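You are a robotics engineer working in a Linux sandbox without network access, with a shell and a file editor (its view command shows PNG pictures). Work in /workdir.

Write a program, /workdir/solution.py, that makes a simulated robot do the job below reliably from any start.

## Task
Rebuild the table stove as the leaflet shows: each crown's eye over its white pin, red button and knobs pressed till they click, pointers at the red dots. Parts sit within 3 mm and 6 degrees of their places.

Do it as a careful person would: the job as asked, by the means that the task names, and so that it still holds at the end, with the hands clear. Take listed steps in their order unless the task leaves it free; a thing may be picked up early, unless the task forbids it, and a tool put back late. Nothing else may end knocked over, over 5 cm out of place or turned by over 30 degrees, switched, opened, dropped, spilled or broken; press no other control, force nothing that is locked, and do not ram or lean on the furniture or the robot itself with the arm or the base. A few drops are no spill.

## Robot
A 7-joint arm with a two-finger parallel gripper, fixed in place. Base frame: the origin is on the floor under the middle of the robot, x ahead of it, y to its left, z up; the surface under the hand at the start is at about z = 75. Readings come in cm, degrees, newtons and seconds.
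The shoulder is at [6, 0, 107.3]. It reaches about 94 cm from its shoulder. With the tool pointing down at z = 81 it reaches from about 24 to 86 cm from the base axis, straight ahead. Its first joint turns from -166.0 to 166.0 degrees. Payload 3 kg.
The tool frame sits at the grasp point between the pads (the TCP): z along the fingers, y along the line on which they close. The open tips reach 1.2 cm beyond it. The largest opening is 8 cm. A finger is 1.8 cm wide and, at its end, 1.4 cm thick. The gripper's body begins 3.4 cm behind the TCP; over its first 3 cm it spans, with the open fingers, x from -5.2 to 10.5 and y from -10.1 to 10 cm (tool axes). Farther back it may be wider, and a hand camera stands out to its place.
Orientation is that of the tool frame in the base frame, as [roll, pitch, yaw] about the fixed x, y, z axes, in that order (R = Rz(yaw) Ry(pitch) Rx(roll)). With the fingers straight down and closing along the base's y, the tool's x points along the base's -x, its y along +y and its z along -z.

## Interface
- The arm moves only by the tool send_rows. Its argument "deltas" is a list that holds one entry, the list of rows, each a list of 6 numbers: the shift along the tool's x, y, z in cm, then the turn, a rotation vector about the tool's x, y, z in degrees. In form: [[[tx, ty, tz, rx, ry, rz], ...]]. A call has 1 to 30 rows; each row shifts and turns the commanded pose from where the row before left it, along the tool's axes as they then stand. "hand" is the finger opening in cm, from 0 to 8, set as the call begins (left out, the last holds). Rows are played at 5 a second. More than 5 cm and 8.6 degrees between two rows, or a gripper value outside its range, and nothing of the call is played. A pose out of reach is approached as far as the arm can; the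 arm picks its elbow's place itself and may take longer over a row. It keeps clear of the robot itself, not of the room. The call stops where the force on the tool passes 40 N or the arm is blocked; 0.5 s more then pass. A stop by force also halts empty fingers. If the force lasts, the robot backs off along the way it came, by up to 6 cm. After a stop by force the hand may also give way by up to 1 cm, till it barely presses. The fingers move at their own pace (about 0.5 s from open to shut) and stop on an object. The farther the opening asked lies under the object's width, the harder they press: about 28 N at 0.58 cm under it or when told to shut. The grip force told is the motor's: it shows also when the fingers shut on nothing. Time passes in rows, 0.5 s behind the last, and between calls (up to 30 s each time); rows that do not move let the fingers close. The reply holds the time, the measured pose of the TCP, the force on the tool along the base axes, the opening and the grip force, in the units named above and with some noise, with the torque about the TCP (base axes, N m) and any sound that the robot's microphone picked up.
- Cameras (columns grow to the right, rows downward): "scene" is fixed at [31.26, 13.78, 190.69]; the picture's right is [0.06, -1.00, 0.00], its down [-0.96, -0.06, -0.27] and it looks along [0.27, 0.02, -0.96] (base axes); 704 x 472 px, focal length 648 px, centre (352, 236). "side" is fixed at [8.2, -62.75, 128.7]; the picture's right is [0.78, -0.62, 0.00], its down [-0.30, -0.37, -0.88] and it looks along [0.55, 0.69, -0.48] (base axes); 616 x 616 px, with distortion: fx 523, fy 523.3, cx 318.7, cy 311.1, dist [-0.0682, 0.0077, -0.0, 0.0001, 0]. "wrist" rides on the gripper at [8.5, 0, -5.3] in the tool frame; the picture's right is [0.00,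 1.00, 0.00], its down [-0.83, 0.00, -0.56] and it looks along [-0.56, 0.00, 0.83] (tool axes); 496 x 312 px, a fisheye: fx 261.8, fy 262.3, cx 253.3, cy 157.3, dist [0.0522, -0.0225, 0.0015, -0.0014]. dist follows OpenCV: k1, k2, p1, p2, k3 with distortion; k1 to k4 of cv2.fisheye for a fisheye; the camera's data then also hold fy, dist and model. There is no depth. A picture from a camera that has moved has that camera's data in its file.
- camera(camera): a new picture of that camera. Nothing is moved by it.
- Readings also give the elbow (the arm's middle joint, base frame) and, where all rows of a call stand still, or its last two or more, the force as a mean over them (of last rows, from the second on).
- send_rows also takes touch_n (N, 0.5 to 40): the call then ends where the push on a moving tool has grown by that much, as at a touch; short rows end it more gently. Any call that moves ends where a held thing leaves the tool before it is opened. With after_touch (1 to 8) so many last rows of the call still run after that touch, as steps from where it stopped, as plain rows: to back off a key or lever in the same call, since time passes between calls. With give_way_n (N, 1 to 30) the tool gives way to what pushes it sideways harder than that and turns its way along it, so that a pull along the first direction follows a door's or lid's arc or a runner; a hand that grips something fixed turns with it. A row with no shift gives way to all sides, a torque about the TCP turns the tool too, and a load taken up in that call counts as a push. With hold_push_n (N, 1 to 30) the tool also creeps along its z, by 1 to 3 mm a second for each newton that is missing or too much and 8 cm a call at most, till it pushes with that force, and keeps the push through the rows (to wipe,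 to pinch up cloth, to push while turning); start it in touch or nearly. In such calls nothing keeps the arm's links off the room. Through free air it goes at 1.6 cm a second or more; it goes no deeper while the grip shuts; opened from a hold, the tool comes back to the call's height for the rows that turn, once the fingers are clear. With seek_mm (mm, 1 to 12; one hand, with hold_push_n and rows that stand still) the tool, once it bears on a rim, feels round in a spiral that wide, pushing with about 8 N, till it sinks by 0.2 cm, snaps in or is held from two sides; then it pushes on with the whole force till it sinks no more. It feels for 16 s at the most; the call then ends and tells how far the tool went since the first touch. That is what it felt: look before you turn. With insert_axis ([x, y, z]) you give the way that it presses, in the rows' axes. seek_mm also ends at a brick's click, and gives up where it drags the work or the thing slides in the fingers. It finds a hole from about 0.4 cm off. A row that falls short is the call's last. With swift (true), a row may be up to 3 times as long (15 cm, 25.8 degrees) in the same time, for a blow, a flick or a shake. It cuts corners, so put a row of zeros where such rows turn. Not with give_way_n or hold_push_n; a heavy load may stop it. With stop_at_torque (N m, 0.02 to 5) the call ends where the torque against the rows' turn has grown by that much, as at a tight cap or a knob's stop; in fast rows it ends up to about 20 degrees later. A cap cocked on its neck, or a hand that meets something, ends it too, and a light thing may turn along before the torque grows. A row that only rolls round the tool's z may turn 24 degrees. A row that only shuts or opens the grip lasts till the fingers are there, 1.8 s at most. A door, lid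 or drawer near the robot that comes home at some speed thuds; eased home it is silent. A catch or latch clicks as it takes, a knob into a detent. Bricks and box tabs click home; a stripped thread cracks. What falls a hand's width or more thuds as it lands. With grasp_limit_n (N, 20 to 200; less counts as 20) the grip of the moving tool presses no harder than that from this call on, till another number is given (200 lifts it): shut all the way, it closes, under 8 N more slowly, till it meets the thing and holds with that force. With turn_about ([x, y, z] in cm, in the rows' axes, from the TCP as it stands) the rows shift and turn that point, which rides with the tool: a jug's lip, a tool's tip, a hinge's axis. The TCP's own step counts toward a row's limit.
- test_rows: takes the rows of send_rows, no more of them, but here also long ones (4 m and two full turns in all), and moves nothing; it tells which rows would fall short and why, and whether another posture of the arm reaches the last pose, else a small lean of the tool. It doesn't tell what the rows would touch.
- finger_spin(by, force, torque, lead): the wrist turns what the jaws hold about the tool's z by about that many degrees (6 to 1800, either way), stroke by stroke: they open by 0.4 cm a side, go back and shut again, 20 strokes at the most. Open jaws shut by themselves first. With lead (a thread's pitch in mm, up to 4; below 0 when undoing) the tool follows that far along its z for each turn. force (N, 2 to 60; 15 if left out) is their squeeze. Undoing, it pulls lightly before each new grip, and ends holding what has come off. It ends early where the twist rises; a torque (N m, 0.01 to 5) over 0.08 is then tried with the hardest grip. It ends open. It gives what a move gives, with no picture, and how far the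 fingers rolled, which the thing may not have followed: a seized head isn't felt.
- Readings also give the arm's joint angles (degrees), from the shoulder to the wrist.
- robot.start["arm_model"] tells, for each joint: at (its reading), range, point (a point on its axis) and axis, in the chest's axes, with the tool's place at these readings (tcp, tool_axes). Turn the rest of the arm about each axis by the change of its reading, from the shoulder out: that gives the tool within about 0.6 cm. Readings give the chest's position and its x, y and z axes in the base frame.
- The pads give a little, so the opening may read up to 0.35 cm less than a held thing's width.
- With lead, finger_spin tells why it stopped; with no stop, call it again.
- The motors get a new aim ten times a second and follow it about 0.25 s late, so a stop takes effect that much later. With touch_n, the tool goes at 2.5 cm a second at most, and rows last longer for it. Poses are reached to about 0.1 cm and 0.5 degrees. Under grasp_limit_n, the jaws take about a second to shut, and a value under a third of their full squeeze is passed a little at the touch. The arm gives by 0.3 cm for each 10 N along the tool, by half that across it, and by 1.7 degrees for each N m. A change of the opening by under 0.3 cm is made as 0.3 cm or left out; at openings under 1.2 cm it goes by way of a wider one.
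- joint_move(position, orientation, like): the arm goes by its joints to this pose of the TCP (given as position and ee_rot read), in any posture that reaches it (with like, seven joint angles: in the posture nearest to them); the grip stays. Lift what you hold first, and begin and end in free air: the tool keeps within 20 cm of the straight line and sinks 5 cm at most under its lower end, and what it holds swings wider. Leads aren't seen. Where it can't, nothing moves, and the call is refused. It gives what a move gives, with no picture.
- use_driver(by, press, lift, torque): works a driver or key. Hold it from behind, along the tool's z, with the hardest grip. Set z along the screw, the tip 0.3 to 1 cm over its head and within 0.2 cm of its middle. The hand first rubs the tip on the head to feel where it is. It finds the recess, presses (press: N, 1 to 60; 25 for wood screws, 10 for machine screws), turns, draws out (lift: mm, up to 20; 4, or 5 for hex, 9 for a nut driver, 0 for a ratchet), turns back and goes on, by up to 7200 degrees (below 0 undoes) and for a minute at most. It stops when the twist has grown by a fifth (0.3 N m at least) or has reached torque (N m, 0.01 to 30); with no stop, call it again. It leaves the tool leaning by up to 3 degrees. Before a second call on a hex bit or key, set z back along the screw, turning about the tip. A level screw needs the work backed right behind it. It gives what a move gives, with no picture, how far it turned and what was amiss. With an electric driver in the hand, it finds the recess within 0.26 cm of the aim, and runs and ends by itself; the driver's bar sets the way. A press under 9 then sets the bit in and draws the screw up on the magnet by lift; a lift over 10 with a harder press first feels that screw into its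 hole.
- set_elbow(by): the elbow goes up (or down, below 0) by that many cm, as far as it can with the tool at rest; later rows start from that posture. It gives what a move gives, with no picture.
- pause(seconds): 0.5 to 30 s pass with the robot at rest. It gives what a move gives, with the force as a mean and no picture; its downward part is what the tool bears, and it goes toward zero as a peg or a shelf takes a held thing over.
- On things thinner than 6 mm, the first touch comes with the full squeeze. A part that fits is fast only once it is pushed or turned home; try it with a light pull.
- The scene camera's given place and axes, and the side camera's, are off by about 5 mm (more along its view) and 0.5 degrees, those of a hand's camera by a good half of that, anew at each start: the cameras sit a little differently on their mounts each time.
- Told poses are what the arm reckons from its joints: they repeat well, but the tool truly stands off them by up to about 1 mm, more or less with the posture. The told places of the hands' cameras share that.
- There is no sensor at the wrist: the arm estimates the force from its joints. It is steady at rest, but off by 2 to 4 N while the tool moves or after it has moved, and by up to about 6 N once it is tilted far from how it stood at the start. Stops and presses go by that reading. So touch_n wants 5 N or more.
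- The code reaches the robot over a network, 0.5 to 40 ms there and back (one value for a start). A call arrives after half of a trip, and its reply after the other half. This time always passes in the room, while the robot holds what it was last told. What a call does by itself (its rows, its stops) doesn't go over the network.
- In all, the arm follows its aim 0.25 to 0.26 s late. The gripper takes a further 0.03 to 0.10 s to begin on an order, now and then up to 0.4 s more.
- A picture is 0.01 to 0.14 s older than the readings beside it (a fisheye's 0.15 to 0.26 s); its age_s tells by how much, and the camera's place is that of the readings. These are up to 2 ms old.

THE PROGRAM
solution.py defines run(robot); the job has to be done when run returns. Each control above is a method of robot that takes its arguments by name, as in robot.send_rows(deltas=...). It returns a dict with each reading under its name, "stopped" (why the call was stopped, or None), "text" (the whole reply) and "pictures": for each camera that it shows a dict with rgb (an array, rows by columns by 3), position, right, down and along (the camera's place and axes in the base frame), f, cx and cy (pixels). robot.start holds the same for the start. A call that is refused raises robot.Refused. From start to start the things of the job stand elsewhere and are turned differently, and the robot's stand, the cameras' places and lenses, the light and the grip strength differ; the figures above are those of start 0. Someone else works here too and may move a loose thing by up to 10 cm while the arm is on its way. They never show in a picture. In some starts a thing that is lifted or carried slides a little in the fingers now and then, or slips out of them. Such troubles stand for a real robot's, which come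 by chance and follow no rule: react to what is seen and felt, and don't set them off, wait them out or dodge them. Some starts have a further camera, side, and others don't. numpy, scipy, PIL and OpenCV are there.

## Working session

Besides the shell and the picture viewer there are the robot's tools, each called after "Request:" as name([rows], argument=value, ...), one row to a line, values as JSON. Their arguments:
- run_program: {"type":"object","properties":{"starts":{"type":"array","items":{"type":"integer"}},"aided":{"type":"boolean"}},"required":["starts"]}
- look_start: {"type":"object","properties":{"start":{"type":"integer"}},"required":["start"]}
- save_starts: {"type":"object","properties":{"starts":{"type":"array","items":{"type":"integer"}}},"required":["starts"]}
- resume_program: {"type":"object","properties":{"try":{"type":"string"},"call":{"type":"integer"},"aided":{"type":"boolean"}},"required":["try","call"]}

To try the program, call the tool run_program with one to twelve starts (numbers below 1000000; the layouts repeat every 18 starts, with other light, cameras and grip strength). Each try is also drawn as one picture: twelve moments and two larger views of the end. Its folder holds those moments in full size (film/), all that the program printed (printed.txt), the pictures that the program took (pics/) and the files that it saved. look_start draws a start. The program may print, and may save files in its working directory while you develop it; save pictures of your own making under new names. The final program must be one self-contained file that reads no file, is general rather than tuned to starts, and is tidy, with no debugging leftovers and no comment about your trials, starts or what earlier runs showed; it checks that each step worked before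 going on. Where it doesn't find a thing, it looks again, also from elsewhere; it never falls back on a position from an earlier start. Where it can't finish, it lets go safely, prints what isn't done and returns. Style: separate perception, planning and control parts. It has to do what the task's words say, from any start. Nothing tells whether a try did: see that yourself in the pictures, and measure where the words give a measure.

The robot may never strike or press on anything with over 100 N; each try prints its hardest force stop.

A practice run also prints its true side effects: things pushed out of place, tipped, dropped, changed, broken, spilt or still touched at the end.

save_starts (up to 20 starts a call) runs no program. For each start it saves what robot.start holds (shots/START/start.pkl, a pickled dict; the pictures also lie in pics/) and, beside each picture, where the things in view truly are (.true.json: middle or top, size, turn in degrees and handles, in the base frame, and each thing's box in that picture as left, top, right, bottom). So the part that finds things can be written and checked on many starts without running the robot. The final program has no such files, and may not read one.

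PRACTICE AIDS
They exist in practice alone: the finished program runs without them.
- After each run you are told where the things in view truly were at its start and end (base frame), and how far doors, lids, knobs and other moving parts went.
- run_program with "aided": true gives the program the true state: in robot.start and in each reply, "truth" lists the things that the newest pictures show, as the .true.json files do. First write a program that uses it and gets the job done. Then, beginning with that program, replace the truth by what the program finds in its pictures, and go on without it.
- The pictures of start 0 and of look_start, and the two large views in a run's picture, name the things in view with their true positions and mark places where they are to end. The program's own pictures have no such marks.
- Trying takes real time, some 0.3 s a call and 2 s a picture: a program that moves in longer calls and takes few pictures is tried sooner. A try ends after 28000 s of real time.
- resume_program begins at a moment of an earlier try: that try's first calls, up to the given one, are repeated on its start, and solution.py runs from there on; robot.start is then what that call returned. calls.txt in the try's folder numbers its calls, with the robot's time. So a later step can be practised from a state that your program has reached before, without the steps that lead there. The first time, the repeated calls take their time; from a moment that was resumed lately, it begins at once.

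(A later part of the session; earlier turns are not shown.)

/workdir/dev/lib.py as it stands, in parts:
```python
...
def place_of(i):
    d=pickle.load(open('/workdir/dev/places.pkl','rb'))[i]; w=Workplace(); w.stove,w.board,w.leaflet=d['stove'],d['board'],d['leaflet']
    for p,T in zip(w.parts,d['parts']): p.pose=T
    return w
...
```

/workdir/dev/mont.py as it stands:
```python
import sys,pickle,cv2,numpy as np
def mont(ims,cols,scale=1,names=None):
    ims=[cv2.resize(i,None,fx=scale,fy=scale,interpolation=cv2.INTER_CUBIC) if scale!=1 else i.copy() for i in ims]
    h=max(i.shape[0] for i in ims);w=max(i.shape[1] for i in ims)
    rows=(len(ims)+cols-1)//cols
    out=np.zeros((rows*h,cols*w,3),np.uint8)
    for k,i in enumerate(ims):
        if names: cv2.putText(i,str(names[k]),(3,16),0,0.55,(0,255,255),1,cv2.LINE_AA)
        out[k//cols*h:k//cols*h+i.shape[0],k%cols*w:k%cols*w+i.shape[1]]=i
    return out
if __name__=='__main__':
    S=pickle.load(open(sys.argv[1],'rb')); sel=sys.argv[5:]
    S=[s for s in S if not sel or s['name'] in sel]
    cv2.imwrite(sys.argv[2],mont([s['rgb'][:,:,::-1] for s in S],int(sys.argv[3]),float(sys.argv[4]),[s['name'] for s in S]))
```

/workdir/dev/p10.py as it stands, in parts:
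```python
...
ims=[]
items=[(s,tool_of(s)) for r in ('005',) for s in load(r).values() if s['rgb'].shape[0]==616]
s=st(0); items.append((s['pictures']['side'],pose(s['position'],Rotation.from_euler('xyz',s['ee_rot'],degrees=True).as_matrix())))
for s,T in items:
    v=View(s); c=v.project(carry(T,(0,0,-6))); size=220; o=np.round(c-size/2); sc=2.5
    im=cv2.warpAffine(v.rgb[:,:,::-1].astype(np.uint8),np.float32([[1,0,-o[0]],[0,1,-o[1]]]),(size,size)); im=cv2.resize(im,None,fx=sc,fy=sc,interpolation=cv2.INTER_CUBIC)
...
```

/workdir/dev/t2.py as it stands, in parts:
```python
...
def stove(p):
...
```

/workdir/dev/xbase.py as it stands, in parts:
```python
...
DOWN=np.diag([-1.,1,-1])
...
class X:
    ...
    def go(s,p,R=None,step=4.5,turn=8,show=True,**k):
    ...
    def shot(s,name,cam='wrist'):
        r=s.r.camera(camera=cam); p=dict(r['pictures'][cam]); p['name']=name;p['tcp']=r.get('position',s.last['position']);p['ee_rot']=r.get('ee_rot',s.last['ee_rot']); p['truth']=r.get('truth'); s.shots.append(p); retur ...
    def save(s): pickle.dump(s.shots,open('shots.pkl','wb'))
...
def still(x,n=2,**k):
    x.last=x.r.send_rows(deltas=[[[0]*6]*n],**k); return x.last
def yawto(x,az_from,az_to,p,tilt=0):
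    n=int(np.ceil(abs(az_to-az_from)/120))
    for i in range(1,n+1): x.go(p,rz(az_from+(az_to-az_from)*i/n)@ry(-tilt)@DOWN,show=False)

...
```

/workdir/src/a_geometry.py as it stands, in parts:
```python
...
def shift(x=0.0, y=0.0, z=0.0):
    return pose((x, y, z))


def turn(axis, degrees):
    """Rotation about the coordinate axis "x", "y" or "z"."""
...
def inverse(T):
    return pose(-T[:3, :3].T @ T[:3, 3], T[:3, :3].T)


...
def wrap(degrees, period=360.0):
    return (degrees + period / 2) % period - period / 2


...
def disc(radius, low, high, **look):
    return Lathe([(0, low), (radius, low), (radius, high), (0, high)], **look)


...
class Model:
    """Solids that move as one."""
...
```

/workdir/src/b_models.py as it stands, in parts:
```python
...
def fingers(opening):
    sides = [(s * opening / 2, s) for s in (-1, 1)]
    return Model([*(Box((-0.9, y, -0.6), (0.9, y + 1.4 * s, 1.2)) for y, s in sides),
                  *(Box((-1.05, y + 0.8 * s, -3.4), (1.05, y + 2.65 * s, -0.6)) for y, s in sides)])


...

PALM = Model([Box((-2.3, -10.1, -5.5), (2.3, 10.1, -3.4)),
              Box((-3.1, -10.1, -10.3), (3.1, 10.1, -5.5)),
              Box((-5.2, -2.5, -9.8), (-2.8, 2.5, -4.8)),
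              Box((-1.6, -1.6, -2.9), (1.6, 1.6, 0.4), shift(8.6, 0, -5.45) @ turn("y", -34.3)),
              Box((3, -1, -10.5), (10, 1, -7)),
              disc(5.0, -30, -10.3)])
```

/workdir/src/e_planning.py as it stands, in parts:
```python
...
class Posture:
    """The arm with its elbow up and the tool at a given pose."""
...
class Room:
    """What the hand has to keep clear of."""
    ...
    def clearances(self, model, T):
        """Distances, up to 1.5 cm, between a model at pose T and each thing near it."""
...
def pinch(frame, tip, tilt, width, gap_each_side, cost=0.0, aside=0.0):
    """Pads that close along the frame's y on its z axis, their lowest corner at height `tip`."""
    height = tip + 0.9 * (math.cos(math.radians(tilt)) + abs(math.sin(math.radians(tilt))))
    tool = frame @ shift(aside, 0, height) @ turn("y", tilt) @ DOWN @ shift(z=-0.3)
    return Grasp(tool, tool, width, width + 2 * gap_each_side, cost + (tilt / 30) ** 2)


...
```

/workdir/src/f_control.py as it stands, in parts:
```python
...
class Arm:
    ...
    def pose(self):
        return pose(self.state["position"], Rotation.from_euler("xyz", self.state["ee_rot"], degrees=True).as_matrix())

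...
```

Request:
run_program(starts=[1], aided=true)

```text
start 1: the program ran to its end; ended at 73 s after 51 calls; force stops 0; side effects: none; picture: runs/007_start1/film.png
truly, at the start (base frame, cm): cream table stove middle [62.7, 21.0, 80.0], turned -90.0 degrees; steel drip ring middle [56.5, 56.0, 76.9], turned -90.0 degrees; large brass crown middle [77.4, 44.4, 77.2], turned -115.0 degrees; large black burner lid middle [68.2, 44.6, 76.9], turned -90.0 degrees; round pan support middle [73.5, 56.2, 78.5], turned -100.0 degrees; steel drip ring middle [54.5, -20.1, 76.9], turned 172.0 degrees; small brass crown middle [77.4, -2.4, 77.2], turned -65.0 degrees; small black burner lid middle [68.2, -2.6, 76.9], turned -90.0 degrees; round pan support middle [78.3, -17.0, 78.0], turned 7.0 degrees; black stove knob middle [60.5, 44.6, 77.4], turned -60.0 degrees; black stove knob middle [58.4, -10.0, 77.4], turned 100.0 degrees; red spark button middle [55.4, -5.6, 77.1], turned -168.0 degrees; grey stove board middle [65.7, 21.0, 75.6], turned -90.0 degrees
truly, at the end (base frame, cm): cream table stove middle [62.7, 21.0, 80.0], turned -90.0 degrees; steel drip ring middle [56.5, 56.0, 76.9], turned -90.0 degrees; large brass crown middle [77.4, 44.4, 77.2], turned -115.0 degrees; large black burner lid middle [68.2, 44.6, 76.9], turned -90.0 degrees; round pan support middle [73.5, 56.2, 78.5], turned -100.0 degrees; steel drip ring middle [54.5, -20.1, 76.9], turned 172.0 degrees; small brass crown middle [77.4, -2.4, 77.2], turned -65.0 degrees; small black burner lid middle [68.2, -2.6, 76.9], turned -90.0 degrees; round pan support middle [78.3, -17.0, 78.0], turned 7.0 degrees; black stove knob middle [60.5, 44.6, 77.4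], turned -60.0 degrees; black stove knob middle [58.4, -10.0, 77.4], turned 100.0 degrees; red spark button middle [55.4, -5.6, 77.1], turned -168.0 degrees; grey stove board middle [65.7, 21.0, 75.6], turned -90.0 degrees
go [ 36. -22. 108.] err [-0.05 -0.04 -0.02] [0.3 0.  0.1] None [1.0, 0.6, 0.2] 8.01 0.1 {}
tilt 0 z 76.6 stop at [44.68, 21.01, 76.62] [-0.9, 0.2, 0.2] stopped in row 16: the force on the tool changed by as much as was asked; the commanded pose now lies on the row's line, as far along as the tool got
tilt 0 z 77.6 stop at [47.88, 21.08, 77.54] [0.6, 0.7, 0.9] stopped in row 28: the force on the tool changed by as much as was asked; the commanded pose now lies on the row's line, as far along as the tool got
tilt 25 z 77.0 stop at [42.02, 21.04, 77.07] [-1.7, -0.1, 5.2] stopped in row 6: the force on the tool changed by as much as was asked; the commanded pose now lies on the row's line, as far along as the tool got
tilt 25 z 78.0 stop at [42.43, 21.08, 77.97] [0.1, 0.2, 0.5] stopped in row 7: the force on the tool changed by as much as was asked; the commanded pose now lies on the row's line, as far along as the tool got
tilt 45 z 77.5 stop at [40.46, 20.97, 77.53] [-0.9, 1.7, 3.0] stopped in row 6: the force on the tool changed by as much as was asked; the commanded pose now lies on the row's line, as far along as the tool got
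go [38 21 95] err [ 0.05 -0.01 -0.05] [-0.1  0.1 -0.4] None [1.0, 0.7, -1.0] 8.01 0.0 {}
```

```bash
cd /workdir; export OMP_NUM_THREADS=1 OPENBLAS_NUM_THREADS=1
sed -i "s/for r in ('005',)/for r in ('007',)/; /^s=st(0)/d" dev/p10.py; python dev/p10.py
```

```text
(no output)
```

View /workdir/v/a.png

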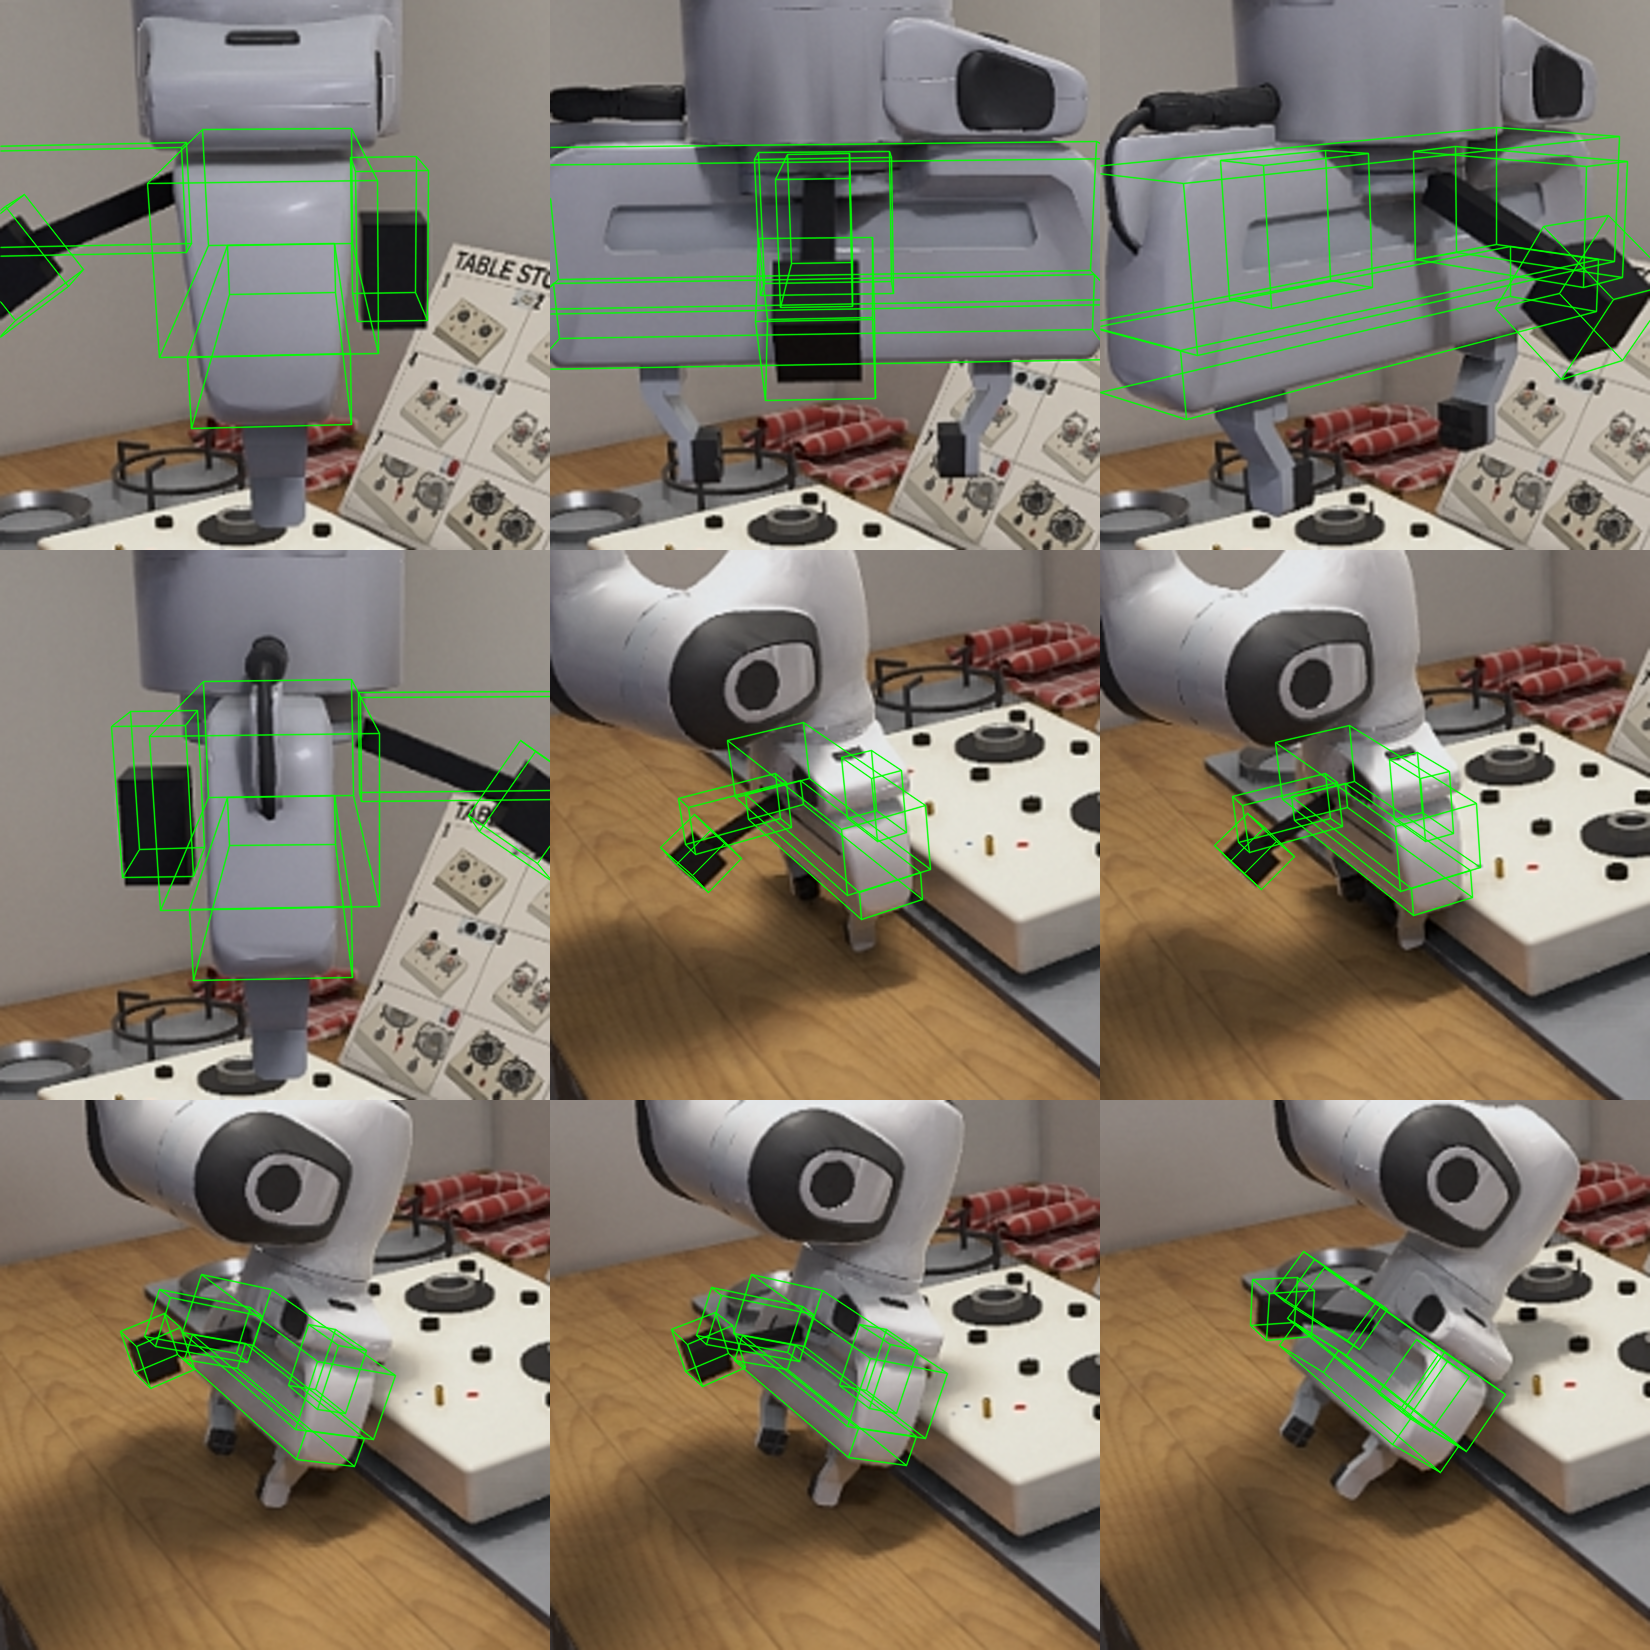

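```bash
cd /workdir; export OMP_NUM_THREADS=1 OPENBLAS_NUM_THREADS=1
cat > dev/e5.py <<'E'
def run(robot):
    x=X(robot)
    P=np.array([33,-28,116.])
    x.go(P,DOWN)
    prev=0
    for az in (-34,-80,-124):
        yawto(x,prev,az,P); prev=az; still(x,3); x.shot(f'az{az}','side')
    x.save()
E
cat dev/xbase.py dev/e5.py > solution.py
```

```text
(no output)
```

Request:
run_program(starts=[1], aided=true)

```text
start 1: the program ran to its end; ended at 11 s after 10 calls; force stops 0; side effects: none; picture: runs/008_start1/film.png
truly, at the start (base frame, cm): cream table stove middle [62.7, 21.0, 80.0], turned -90.0 degrees; steel drip ring middle [56.5, 56.0, 76.9], turned -90.0 degrees; large brass crown middle [77.4, 44.4, 77.2], turned -115.0 degrees; large black burner lid middle [68.2, 44.6, 76.9], turned -90.0 degrees; round pan support middle [73.5, 56.2, 78.5], turned -100.0 degrees; steel drip ring middle [54.5, -20.1, 76.9], turned 172.0 degrees; small brass crown middle [77.4, -2.4, 77.2], turned -65.0 degrees; small black burner lid middle [68.2, -2.6, 76.9], turned -90.0 degrees; round pan support middle [78.3, -17.0, 78.0], turned 7.0 degrees; black stove knob middle [60.5, 44.6, 77.4], turned -60.0 degrees; black stove knob middle [58.4, -10.0, 77.4], turned 100.0 degrees; red spark button middle [55.4, -5.6, 77.1], turned -168.0 degrees; grey stove board middle [65.7, 21.0, 75.6], turned -90.0 degrees
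truly, at the end (base frame, cm): cream table stove middle [62.7, 21.0, 80.0], turned -90.0 degrees; steel drip ring middle [56.5, 56.0, 76.9], turned -90.0 degrees; large brass crown middle [77.4, 44.4, 77.2], turned -115.0 degrees; large black burner lid middle [68.2, 44.6, 76.9], turned -90.0 degrees; round pan support middle [73.5, 56.2, 78.5], turned -100.0 degrees; steel drip ring middle [54.5, -20.1, 76.9], turned 172.0 degrees; small brass crown middle [77.4, -2.4, 77.2], turned -65.0 degrees; small black burner lid middle [68.2, -2.6, 76.9], turned -90.0 degrees; round pan support middle [78.3, -17.0, 78.0], turned 7.0 degrees; black stove knob middle [60.5, 44.6, 77.4], turned -60.0 degrees; black stove knob middle [58.4, -10.0, 77.4], turned 100.0 degrees; red spark button middle [55.4, -5.6, 77.1], turned -168.0 degrees
go [ 33. -28. 116.] err [-0.1  -0.05 -0.08] [0.3 0.  0. ] None [0.0, 0.2, 0.3] 8.01 0.1 {}
```

```bash
cd /workdir; export OMP_NUM_THREADS=1 OPENBLAS_NUM_THREADS=1
python - <<'E'
s=open('src/b_models.py').read()
i=s.index('PALM = Model')
s=s[:i]+'''PALM = Model([Box((-2.05, -10.2, -6.5), (2.05, 10.2, -3.4)),
              Box((-2.5, -10.3, -13.5), (2.5, 10.3, -6.5)),
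              Box((-5.2, -1.5, -8.3), (-2.5, 1.5, -4.6)),
              Box((-1.4, -1.4, -2.7), (1.4, 1.4, 0.2), shift(8.6, 0, -5.45) @ turn("y", -34.3)),
              Box((2.5, -0.6, -9.8), (9, 0.6, -6.5)),
              Box((-3.3, 0, -14.5), (3.3, 9.5, -10.3)),
              disc(4.7, -30, -10.3)])
'''
open('src/b_models.py','w').write(s)
E
sed -i "s/for r in ('007',)/for r in ('008',)/; s/size=220/size=330/; s/sc=2.5/sc=2/" dev/p10.py; python dev/p10.py
```

```text
(no output)
```

View /workdir/v/a.png

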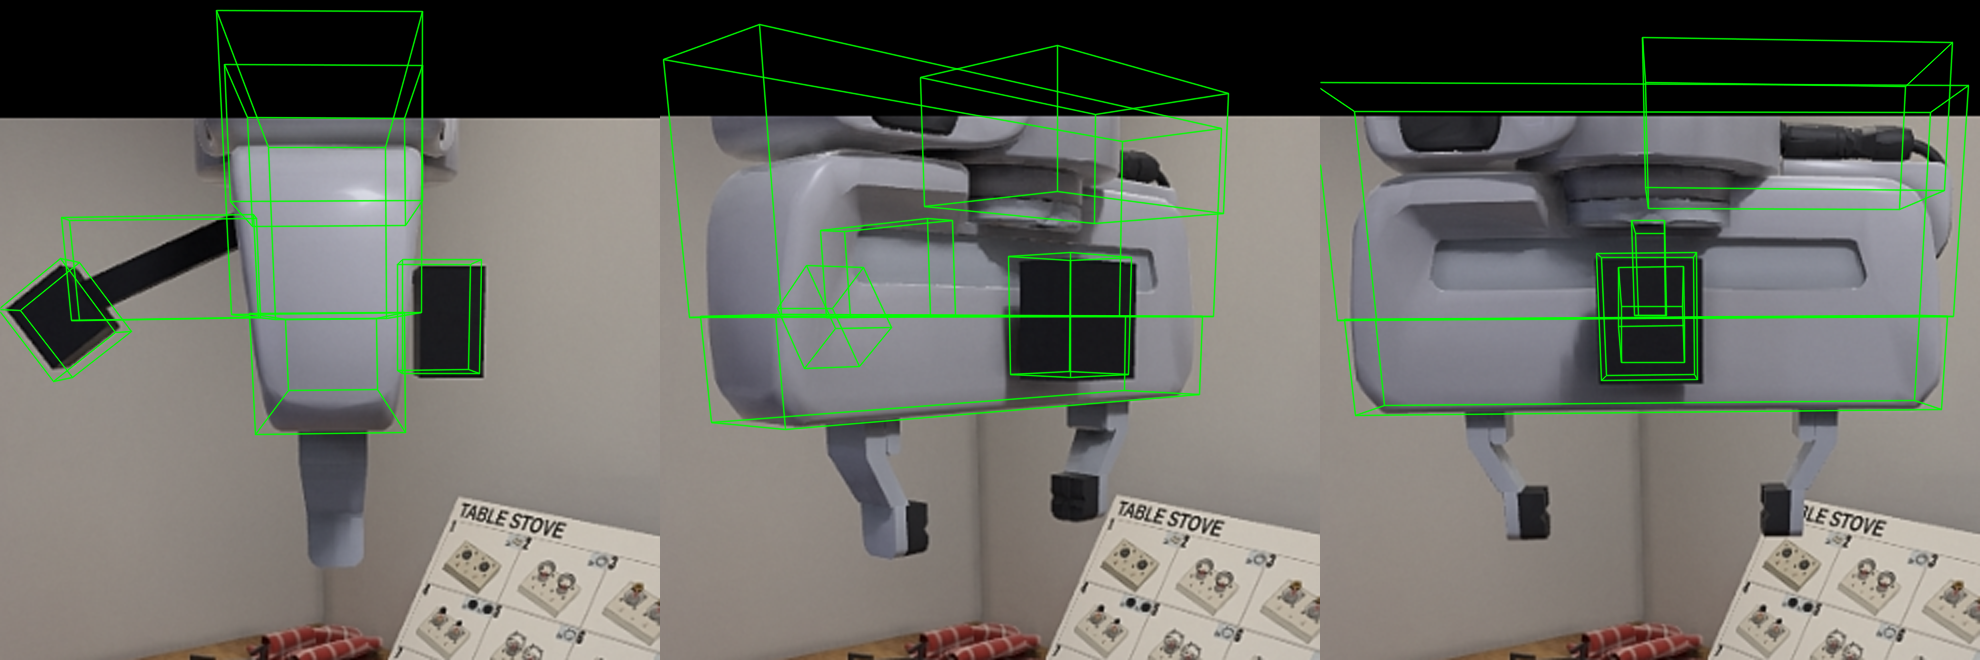

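```bash
cd /workdir; export OMP_NUM_THREADS=1 OPENBLAS_NUM_THREADS=1
sed -i 's/Box((-3.3, 0, -14.5), (3.3, 9.5, -10.3))/Box((-3.7, -9.5, -14.5), (3.7, 0, -10.3))/' src/b_models.py
cat > dev/p8.py <<'E'
exec(open('/workdir/dev/lib.py').read())
sh=np.array([6,0,107.3])
for i in map(int,sys.argv[2:]):
    w=place_of(i); k=int(sys.argv[1]); p=w.parts[k]; W=round(2*p.kind.radius+1,1)
    for q in w.parts[:k]: q.pose=w.stove@q.seat
    room=Room(w,sh,p); print('layout',i,P(p.pose),'in stove frame',P(inverse(w.stove)@p.pose))
    for angle in range(0,360,5):
        s=''
        for tip in (.6,.9):
          for tilt in range(-42,43,3):
            T=p.pose@pinch(turn('z',angle),tip,tilt,5.6,.5).take; po=Posture(sh,T)
            if po.reach>70.7: s+=' '
            elif po.cost==math.inf: s+='p'
            else:
                c=room.clearances(PALM,T); f=min(room.clearances(fingers(W),T))
                s+= 'S' if c[1]<0.25 else 'L' if c[4]<0.25 else 'P' if min(c)<0.25 else 'f' if f<0.1 else str(min(9,int(min(c)*10)))
          s+='|'
        if any(c.isdigit() for c in s): print(f'{angle:4d} {"eye" if abs(wrap(angle,180))<40 else "   "} {s}')
E
python dev/p8.py 2 0 1 2 3 4 7 11 14 16
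```

```text
layout 0 (76.90 44.63 76.15 yaw -115.0 lean 0.0) in stove frame (-16.47 -24.68 -5.61 yaw 69.4 lean 2.2)
   0 eye                      pppppp99|                     pppppp99|
   5 eye                      ppppp876|                     ppppp988|
  10 eye                       ppp32LL|                      ppp4432|
 130     PPPPPffff                    |PPPPPf467                    |
 150 eye  pppfffff                    | pppffff9                    |
 155 eye  ppp99999                    | ppp9f999                    |
 160 eye  pp599999                    | pp899999                    |
 165 eye PPP599999                    |PP3899999                    |
 170 eye PPP445568                    |PP3445568                    |
 175 eye PSSSSSSS3                    |SSSSSSSS3                    |
 310                         ffffPPPPP|                    764ffPPPP|
 330 eye                     fffffppp |                    9ffffppp |
 335 eye                     99999ppp |                    999f9ppp |
 340 eye                     9ppppppp |                    9ppppppp |
 355 eye                     pppppppp9|                    pppppppp9|
layout 1 (76.90 44.63 76.15 yaw -115.0 lean 0.0) in stove frame (-23.63 15.01 -5.63 yaw -25.0 lean 0.0)
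 130     SSSSPPfff                    |SSSSPP467                    |
 310                         fffPPSSSS|                    764PPSSSS|
 330 eye                     ffSSSppp |                    6fPSSppp |
 335 eye                     PSSSSppp |                    3SSSSppp |
layout 2 (81.90 39.63 76.15 yaw -115.0 lean 0.0) in stove frame (-23.63 14.99 -5.63 yaw -25.0 lean 0.0)
 130      pSSPPf                      | pSSPP4                      |
 310                           fPPSSp |                      4PPSSp |
layout 3 (36.98 78.81 76.15 yaw -70.0 lean 0.0) in stove frame (-23.57 15.01 -5.63 yaw -25.0 lean 0.0)
 130      ppSSPff                     | ppSSP46                     |
 310                          ffPSSpp |                     64PSSpp |
layout 4 (81.90 39.63 76.15 yaw -115.0 lean 0.0) in stove frame (18.28 19.52 -5.73 yaw -115.0 lean 2.1)
layout 7 (76.90 34.63 76.15 yaw -115.0 lean 0.0) in stove frame (-25.72 20.70 -6.69 yaw -22.5 lean 3.9)
   0 eye               pppppppppp99999|              pppppppppp99999|
   5 eye               ppppppppp999998|              ppppppppp999999|
  10 eye               pppppppp6665443|              pppppppp7877654|
  15 eye               pppppp332LLLLLL|              pppppp544332LLL|
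  30 eye               p99742LLLLLLLSS|              p99753PPLLLLLLS|
  35 eye               99999643LLLLLLL|              999997543LLLLLL|
  40                   99999985PLLLLLL|              999999963LLLLLL|
  45                   9999999962     |              9999999984L    |
  50                  99999           |            9999999          |
  55            99999999              |       999999999             |
  60      pP358999999999              |pp2579999999999              |
  65     pPPPPP357999999              |pPPPP2468999999              |
  70     pPPPPPPPPP35799              |pPPPPPPPP457999              |
  75     PPPPPPPPPPP2345              |PPPPPPPP2345678              |
  80     PPPPPPPP2233445              |PP2333445566778              |
  85     PPP565555555555              |PP3888888888888              |
  90     PPP458988766655              |PP3689999999988              |
  95     SSPPP4999987665              |SSPP26999999998              |
 100     PPPPP2899999765              |PPPPP5999999998              |
 105     PPPPPP799999985              |PPPPP5999999998              |
 110     PPPPPP799999999              |PPPPP5999999999              |
 115     PPPPPP799999999              |PPPPP5999999999              |
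 120     PPPPPP799999999              |PPPPP5999999999              |
 125     PPPppP799999999              |PPPpp5999999999              |
 130     PPPppp799999999              |PPPpp5999999999              |
 135       Pppp899999999              |  Pppp999999999              |
 140        ppp345689999              |   ppp345699999              |
 145 eye    pppSSSSP4999              |  SpppSSSSP6999              |
 150 eye   SpppSSSSP4999              |  SpppSSSSP6999              |
 155 eye SSSppSSSSSP4999              |SSSppSSSSSP6999              |
 160 eye SSSpSSSSSSP3999              |SSSpSSSSSSP5999              |
 165 eye SSSSSSSSSS59999              |SSSSSSSSS279999              |
 170 eye PPP456689999986              |PP3456789999997              |
 175 eye PPP599999998653              |PP3899999999764              |
 180 eye PPP59999976542L              |PP3899999986542              |
 185 eye PPP599876555432              |PP3899998766665              |
 190 eye PPP566666654433              |PP3778777776654              |
 195 eye LLLLLL233333333              |LLL233445544555              |
 200 eye LLLLLLLLLLLLLLL              |LLLLLLLLLL23333              |
 205 eye LLLLLLLLLLLLL34              |LLLLLLLLLLLLL35              |
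 210 eye SSLLLLLLL247999              |SLLLLLLPP357999              |
 215 eye LLLLLLL34699999              |LLLLLL345799999              |
 220     LLLLLLP58999999              |LLLLLL369999999              |
 225          2699999999              |    L4899999999              |
 230                99999             |          9999999            |
 235                   99999999       |             999999999       |
 240                   999999999853PP |              9999999999752PP|
 245                   999999753PPPPPP|              9999998642PPPPP|
 250                   99753PPPPPPPPPP|              999754PPPPPPPPP|
 255                   5432PPPPPPPPPPP|              8765432PPPPPPPP|
 260                   5443322PPPPPPPP|              877665544333222|
 265                   555555555566666|              888888888888888|
 270                   556667889854433|              889999999986444|
 275                   566789999985PSS|              8999999999963SS|
 280                   56799999999973P|              89999999999995P|
 285                   589999999999995|              899999999999997|
 290                   899999999999995|              999999999999998|
 295                   999999999999995|              999999999999998|
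 300                   999999999999995|              999999999999998|
 305                   9999999999pp995|              9999999999pp998|
 310                   999999999ppp995|              9999999999pp998|
 315                   999999999ppp9  |              999999999ppp9  |
 320                   999999999ppp   |              999999999ppp   |
 325 eye               999999999ppp   |              999999999ppp9  |
 330 eye               999999999ppp9  |              999999999ppp9  |
 335 eye               99999pppppppppp|              99999pppppppppp|
 340 eye               9pppppppppppppp|              9pppppppppppppp|
 345 eye               pppppppppppppp9|              pppppppppppppp9|
 350 eye               ppppppppppp9999|              pppppppppppp999|
 355 eye               ppppppppppp9999|              ppppppppppp9999|
layout 11 (36.98 78.81 76.15 yaw -70.0 lean 0.0) in stove frame (-23.46 -19.77 -6.44 yaw 52.4 lean 2.9)
   0 eye                         p652P|                        p7422|
   5 eye                          652P|                         7422|
 130      ppPPfff                     | ppPP346                     |
 155 eye PPP33445                     |PPf34f45                     |
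 310                          fffPPpp |                     643fPpp |
 350 eye                       ppppp3S|                      ppppp3S|
 355 eye                        ppp5PP|                       ppp3PP|
layout 14 (76.90 34.63 76.15 yaw -115.0 lean 0.0) in stove frame (-28.91 -14.89 -6.50 yaw 43.9 lean 2.9)
   0 eye               pppppppppp99999|              pppppppppp99999|
   5 eye               ppppppppp899988|              ppppppppp999999|
  10 eye               pppppppp6655432|              pppppppp7766554|
  15 eye               pppppp32LLLLLLL|              pppppp44332LLLL|
  30 eye               p99753LLLLLLSSS|              p99863PLLLLLLSS|
  35 eye               9999963LLLLSSSS|              99999753LLLLSSS|
  40                   99999985PLLLLLL|              999999963LLLLLL|
  45                   9999998872     |              9999999983L    |
  50                  99999           |            9999999          |
  55            PPP38999              |       PPP599999             |
  60      pPPPPPPPP48999              |ppPPPPPPPP69999              |
  65     pPPPPPPPPP38999              |pPPPPPPPPP59999              |
  70     pPPPPPPPPP38999              |pPPPPPPPPP59999              |
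  75     PPPPPPPPPP24689              |PPPPPPPPPP57899              |
  80     PPPPPPPPPPP3457              |PPPPPPPPP256789              |
  85     PPPPPPPPPP23455              |PPPPPPPPP456788              |
  90     SSSSPPPPPPPf455              |SSPPPPPPffff788              |
 130     PPPpppfffffffff              |PPPppf467999998              |
 150 eye   SpppSSSSPPfff              |  SpppSSSSP4999              |
 155 eye SSSppSSSSSPP79f              |SSSppSSSSSP3999              |
 160 eye SSSpSSSSSSP389f              |SSSpSSSSSSP5999              |
 165 eye SSSSSSSSSSP599f              |SSSSSSSSSS26999              |
 170 eye SSSSSSSSSS38975              |SSSSSSSSSS59987              |
 175 eye PSSSSSSSS477542              |PSSSSSSSS498754              |
 180 eye PPP4456787643LL              |PP3445678876432              |
 185 eye PPP598766555432              |PP3899987666665              |
 190 eye PPP556655544332              |PP3667766666544              |
 195 eye LLLLLLL23222222              |LLLL23344444555              |
 200 eye LLLLLLLLLLLLLLL              |LLLLLLLLLLLL223              |
 205 eye LLLLLLLLLLLLL45              |LLLLLLLLLLLLL46              |
 210 eye SSSLLLLLL357999              |SSLLLLLLP368999              |
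 215 eye SSSSLLLL3699999              |SSSLLLL35799999              |
 220     LLLLLLP58999999              |LLLLLL369999999              |
 225          2788999999              |    L3899999999              |
 230                99999             |          9999999            |
 235                   99999999       |             999999999       |
 240                   9999999753PPPP |              99999998642PPPP|
 245                   99999864PPPPPPP|              999999753PPPPPP|
 250                   999864PPPPPPPPP|              9999753PPPPPPPP|
 255                   98642PPPPPPPPPP|              9987542PPPPPPPP|
 260                   7543PPPPPPPPPPP|              9876542PPPPPPPP|
 265                   55432PPPPPPPPPP|              887654fPPPPPPPP|
 270                   554fPPPPPPPSSSS|              887ffffPPPPPPSS|
 310                   fffffffffpppPPP|              899999764fppPPP|
 330 eye               fffffffffpppf  |              9999999ffpppf  |
 335 eye               f9999pppppppppp|              99999pppppppppp|
 340 eye               fpppppppppppppp|              9pppppppppppppp|
 345 eye               pppppppppppppp9|              pppppppppppppp9|
 350 eye               ppppppppppp9999|              pppppppppppp999|
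 355 eye               ppppppppppp9999|              ppppppppppp9999|
layout 16 (76.90 39.63 76.15 yaw -115.0 lean 0.0) in stove frame (13.70 29.21 -5.43 yaw -100.2 lean 1.9)
   0 eye                  pppppppp9999|                 pppppppp9999|
   5 eye                   pppppp77766|                 ppppppp89887|
  10 eye                   ppppp332LLL|                  ppppp54432L|
  85     PPPPPPPPPP                   |PPPPPPPPP4                   |
 130      PppPfffffff                 |PPppPf467999                 |
 150 eye   pppfffffff                 |  pppfff9999                 |
 155 eye  Pppp9999999                 | Ppppf999999                 |
 160 eye PPpp99999999                 |PPpp99999999                 |
 165 eye PPP599999999                 |PP3899999999                 |
 170 eye PPP599999998                 |PP3899999999                 |
 175 eye PPP599999865                 |PP3899999986                 |
 180 eye PPP599876532                 |PP3899987653                 |
 185 eye PPP5765432L                  |PP3887765433                 |
 190 eye LLL23333332                  |LP344554333                  |
 260                          PPPPPPPP|                    2PPPPPPPP|
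 265                        PPPPPPPPPP|                   4fPPPPPPPP|
 310                      fffffffPppP |                 999764ffppPP|
 330 eye                  fffffffppp  |                 9999fffppp  |
 335 eye                  99999pppppf |                 99999pppppf |
 340 eye                  9ppppppppppp|                 9ppppppppppp|
 350 eye                  pppppppppp99|                 pppppppppp99|
 355 eye                  ppppppppp999|                 ppppppppp999|
```

```bash
cd /workdir; export OMP_NUM_THREADS=1 OPENBLAS_NUM_THREADS=1
sed -i 's/^    room=Room(w,sh,p); print/    w.parts[6].pose=w.parts[7].pose=None\n    room=Room(w,sh,p); print/' dev/p8.py
python dev/p8.py 2 0 1 2 3 4 11 | cut -c1-80
```

```text
layout 0 (76.90 44.63 76.15 yaw -115.0 lean 0.0) in stove frame (-16.47 -24.68 -
   0 eye                      pppppp99|                     pppppp99|
   5 eye                      ppppp876|                     ppppp988|
  10 eye                       ppp32LL|                      ppp4432|
  95     PPPP                         |PPPP2                        |
 100     PPPPP2                       |PPPPP5                       |
 105     PPPPPP7                      |PPPPP59                      |
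 110     PPPPPP79                     |PPPPP599                     |
 115     PPPPPP79                     |PPPPP599                     |
 120     PPPPPP799                    |PPPPP5999                    |
 125     PPPPPP799                    |PPPPP5999                    |
 130     PPPPP2799                    |PPPPP5999                    |
 135      ppPP3899                    | ppPP6999                    |
 140      ppp79999                    | ppp89999                    |
 145 eye  ppp99999                    | ppp99999                    |
 150 eye  ppp99999                    | ppp99999                    |
 155 eye  ppp99999                    | ppp99999                    |
 160 eye  pp599999                    | pp899999                    |
 165 eye PPP599999                    |PP3899999                    |
 170 eye PPP445568                    |PP3445568                    |
 175 eye PSSSSSSS3                    |SSSSSSSS3                    |
 270                                  |                            8|
 275                              9995|                        99998|
 280                            999995|                       999998|
 285                           9999995|                      9999998|
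 290                          99999995|                     99999998|
 295                          99999995|                     99999998|
 300                         999999995|                    999999998|
 305                         999999995|                    999999998|
 310                         999999985|                    999999997|
 315                         999999pp |                    999999pp |
 320                         99999ppp |                    99999ppp |
 325 eye                     99999ppp |                    99999ppp |
 330 eye                     99999ppp |                    99999ppp |
 335 eye                     99999ppp |                    99999ppp |
 340 eye                     9ppppppp |                    9ppppppp |
 355 eye                     pppppppp9|                    pppppppp9|
layout 1 (76.90 44.63 76.15 yaw -115.0 lean 0.0) in stove frame (-23.63 15.01 -5
 125     SSSSSSPP4                    |SSSSSPP35                    |
 130     SSSSPP368                    |SSSSPP479                    |
 305                         4PPSSSSSS|                    53PPSSSSS|
 310                         863PPSSSS|                    974PPSSSS|
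 315                         9974PSpp |                    99853Spp |
 320                         99974ppp |                    99996ppp |
 325 eye                     9864Pppp |                    98653ppp |
 330 eye                     63SSSppp |                    64PSSppp |
 335 eye                     PSSSSppp |                    3SSSSppp |
layout 2 (81.90 39.63 76.15 yaw -115.0 lean 0.0) in stove frame (-23.63 14.99 -5
 130      pSSPP3                      | pSSPP4                      |
 310                           3PPSSp |                      4PPSSp |
 315                           74PSpp |                      852Spp |
 320                           974Pppp|                      9863ppp|
 325 eye                       64PPppp|                      643Pppp|
layout 3 (36.98 78.81 76.15 yaw -70.0 lean 0.0) in stove frame (-23.57 15.01 -5.
 125      pSSSSPP                     | pSSSPP3                     |
 130      ppSSP36                     | ppSSP47                     |
 305                          PPSSSSp |                     3PPSSSp |
 310                          63PSSpp |                     74PSSpp |
 315                          974Pppp |                     9853ppp |
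 320                          9974ppp |                     9986ppp |
 325 eye                      754PPpp |                     8643Ppp |
 330 eye                      3pppppp |                     4Pppppp |
layout 4 (81.90 39.63 76.15 yaw -115.0 lean 0.0) in stove frame (18.28 19.52 -5.
 325 eye                       PPPSppp|                      3PPSppp|
 330 eye                       63PPpp |                      75PPpp |
layout 11 (36.98 78.81 76.15 yaw -70.0 lean 0.0) in stove frame (-23.46 -19.77 -
   0 eye                         p652P|                        p7422|
   5 eye                          652P|                         7422|
  90     PSS                          |PP2                          |
 120     SSSSSS35                     |SSSSSS46                     |
 125      pSSPP79                     | pSPP599                     |
 130      ppPP289                     | ppPP599                     |
 135      pppP499                     | ppp2699                     |
 140      ppp7999                     | ppp8999                     |
 145 eye  pp59999                     | pp89999                     |
 150 eye  pp59999                     | pp89999                     |
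 155 eye PPP33445                     |PP334445                     |
 270                               SS3|                          233|
 300                          53SSSSSS|                     64SSSSSS|
 305                          9963SSp |                     99852Sp |
 310                          99962pp |                     99984pp |
 315                          9999ppp |                     9999ppp |
 320                          9999ppp |                     9999ppp |
 325 eye                      99999pp |                     99999pp |
 330 eye                      9pppppp |                     99ppppp |
 350 eye                       ppppp3S|                      ppppp3S|
 355 eye                        ppp5PP|                       ppp3PP|
```

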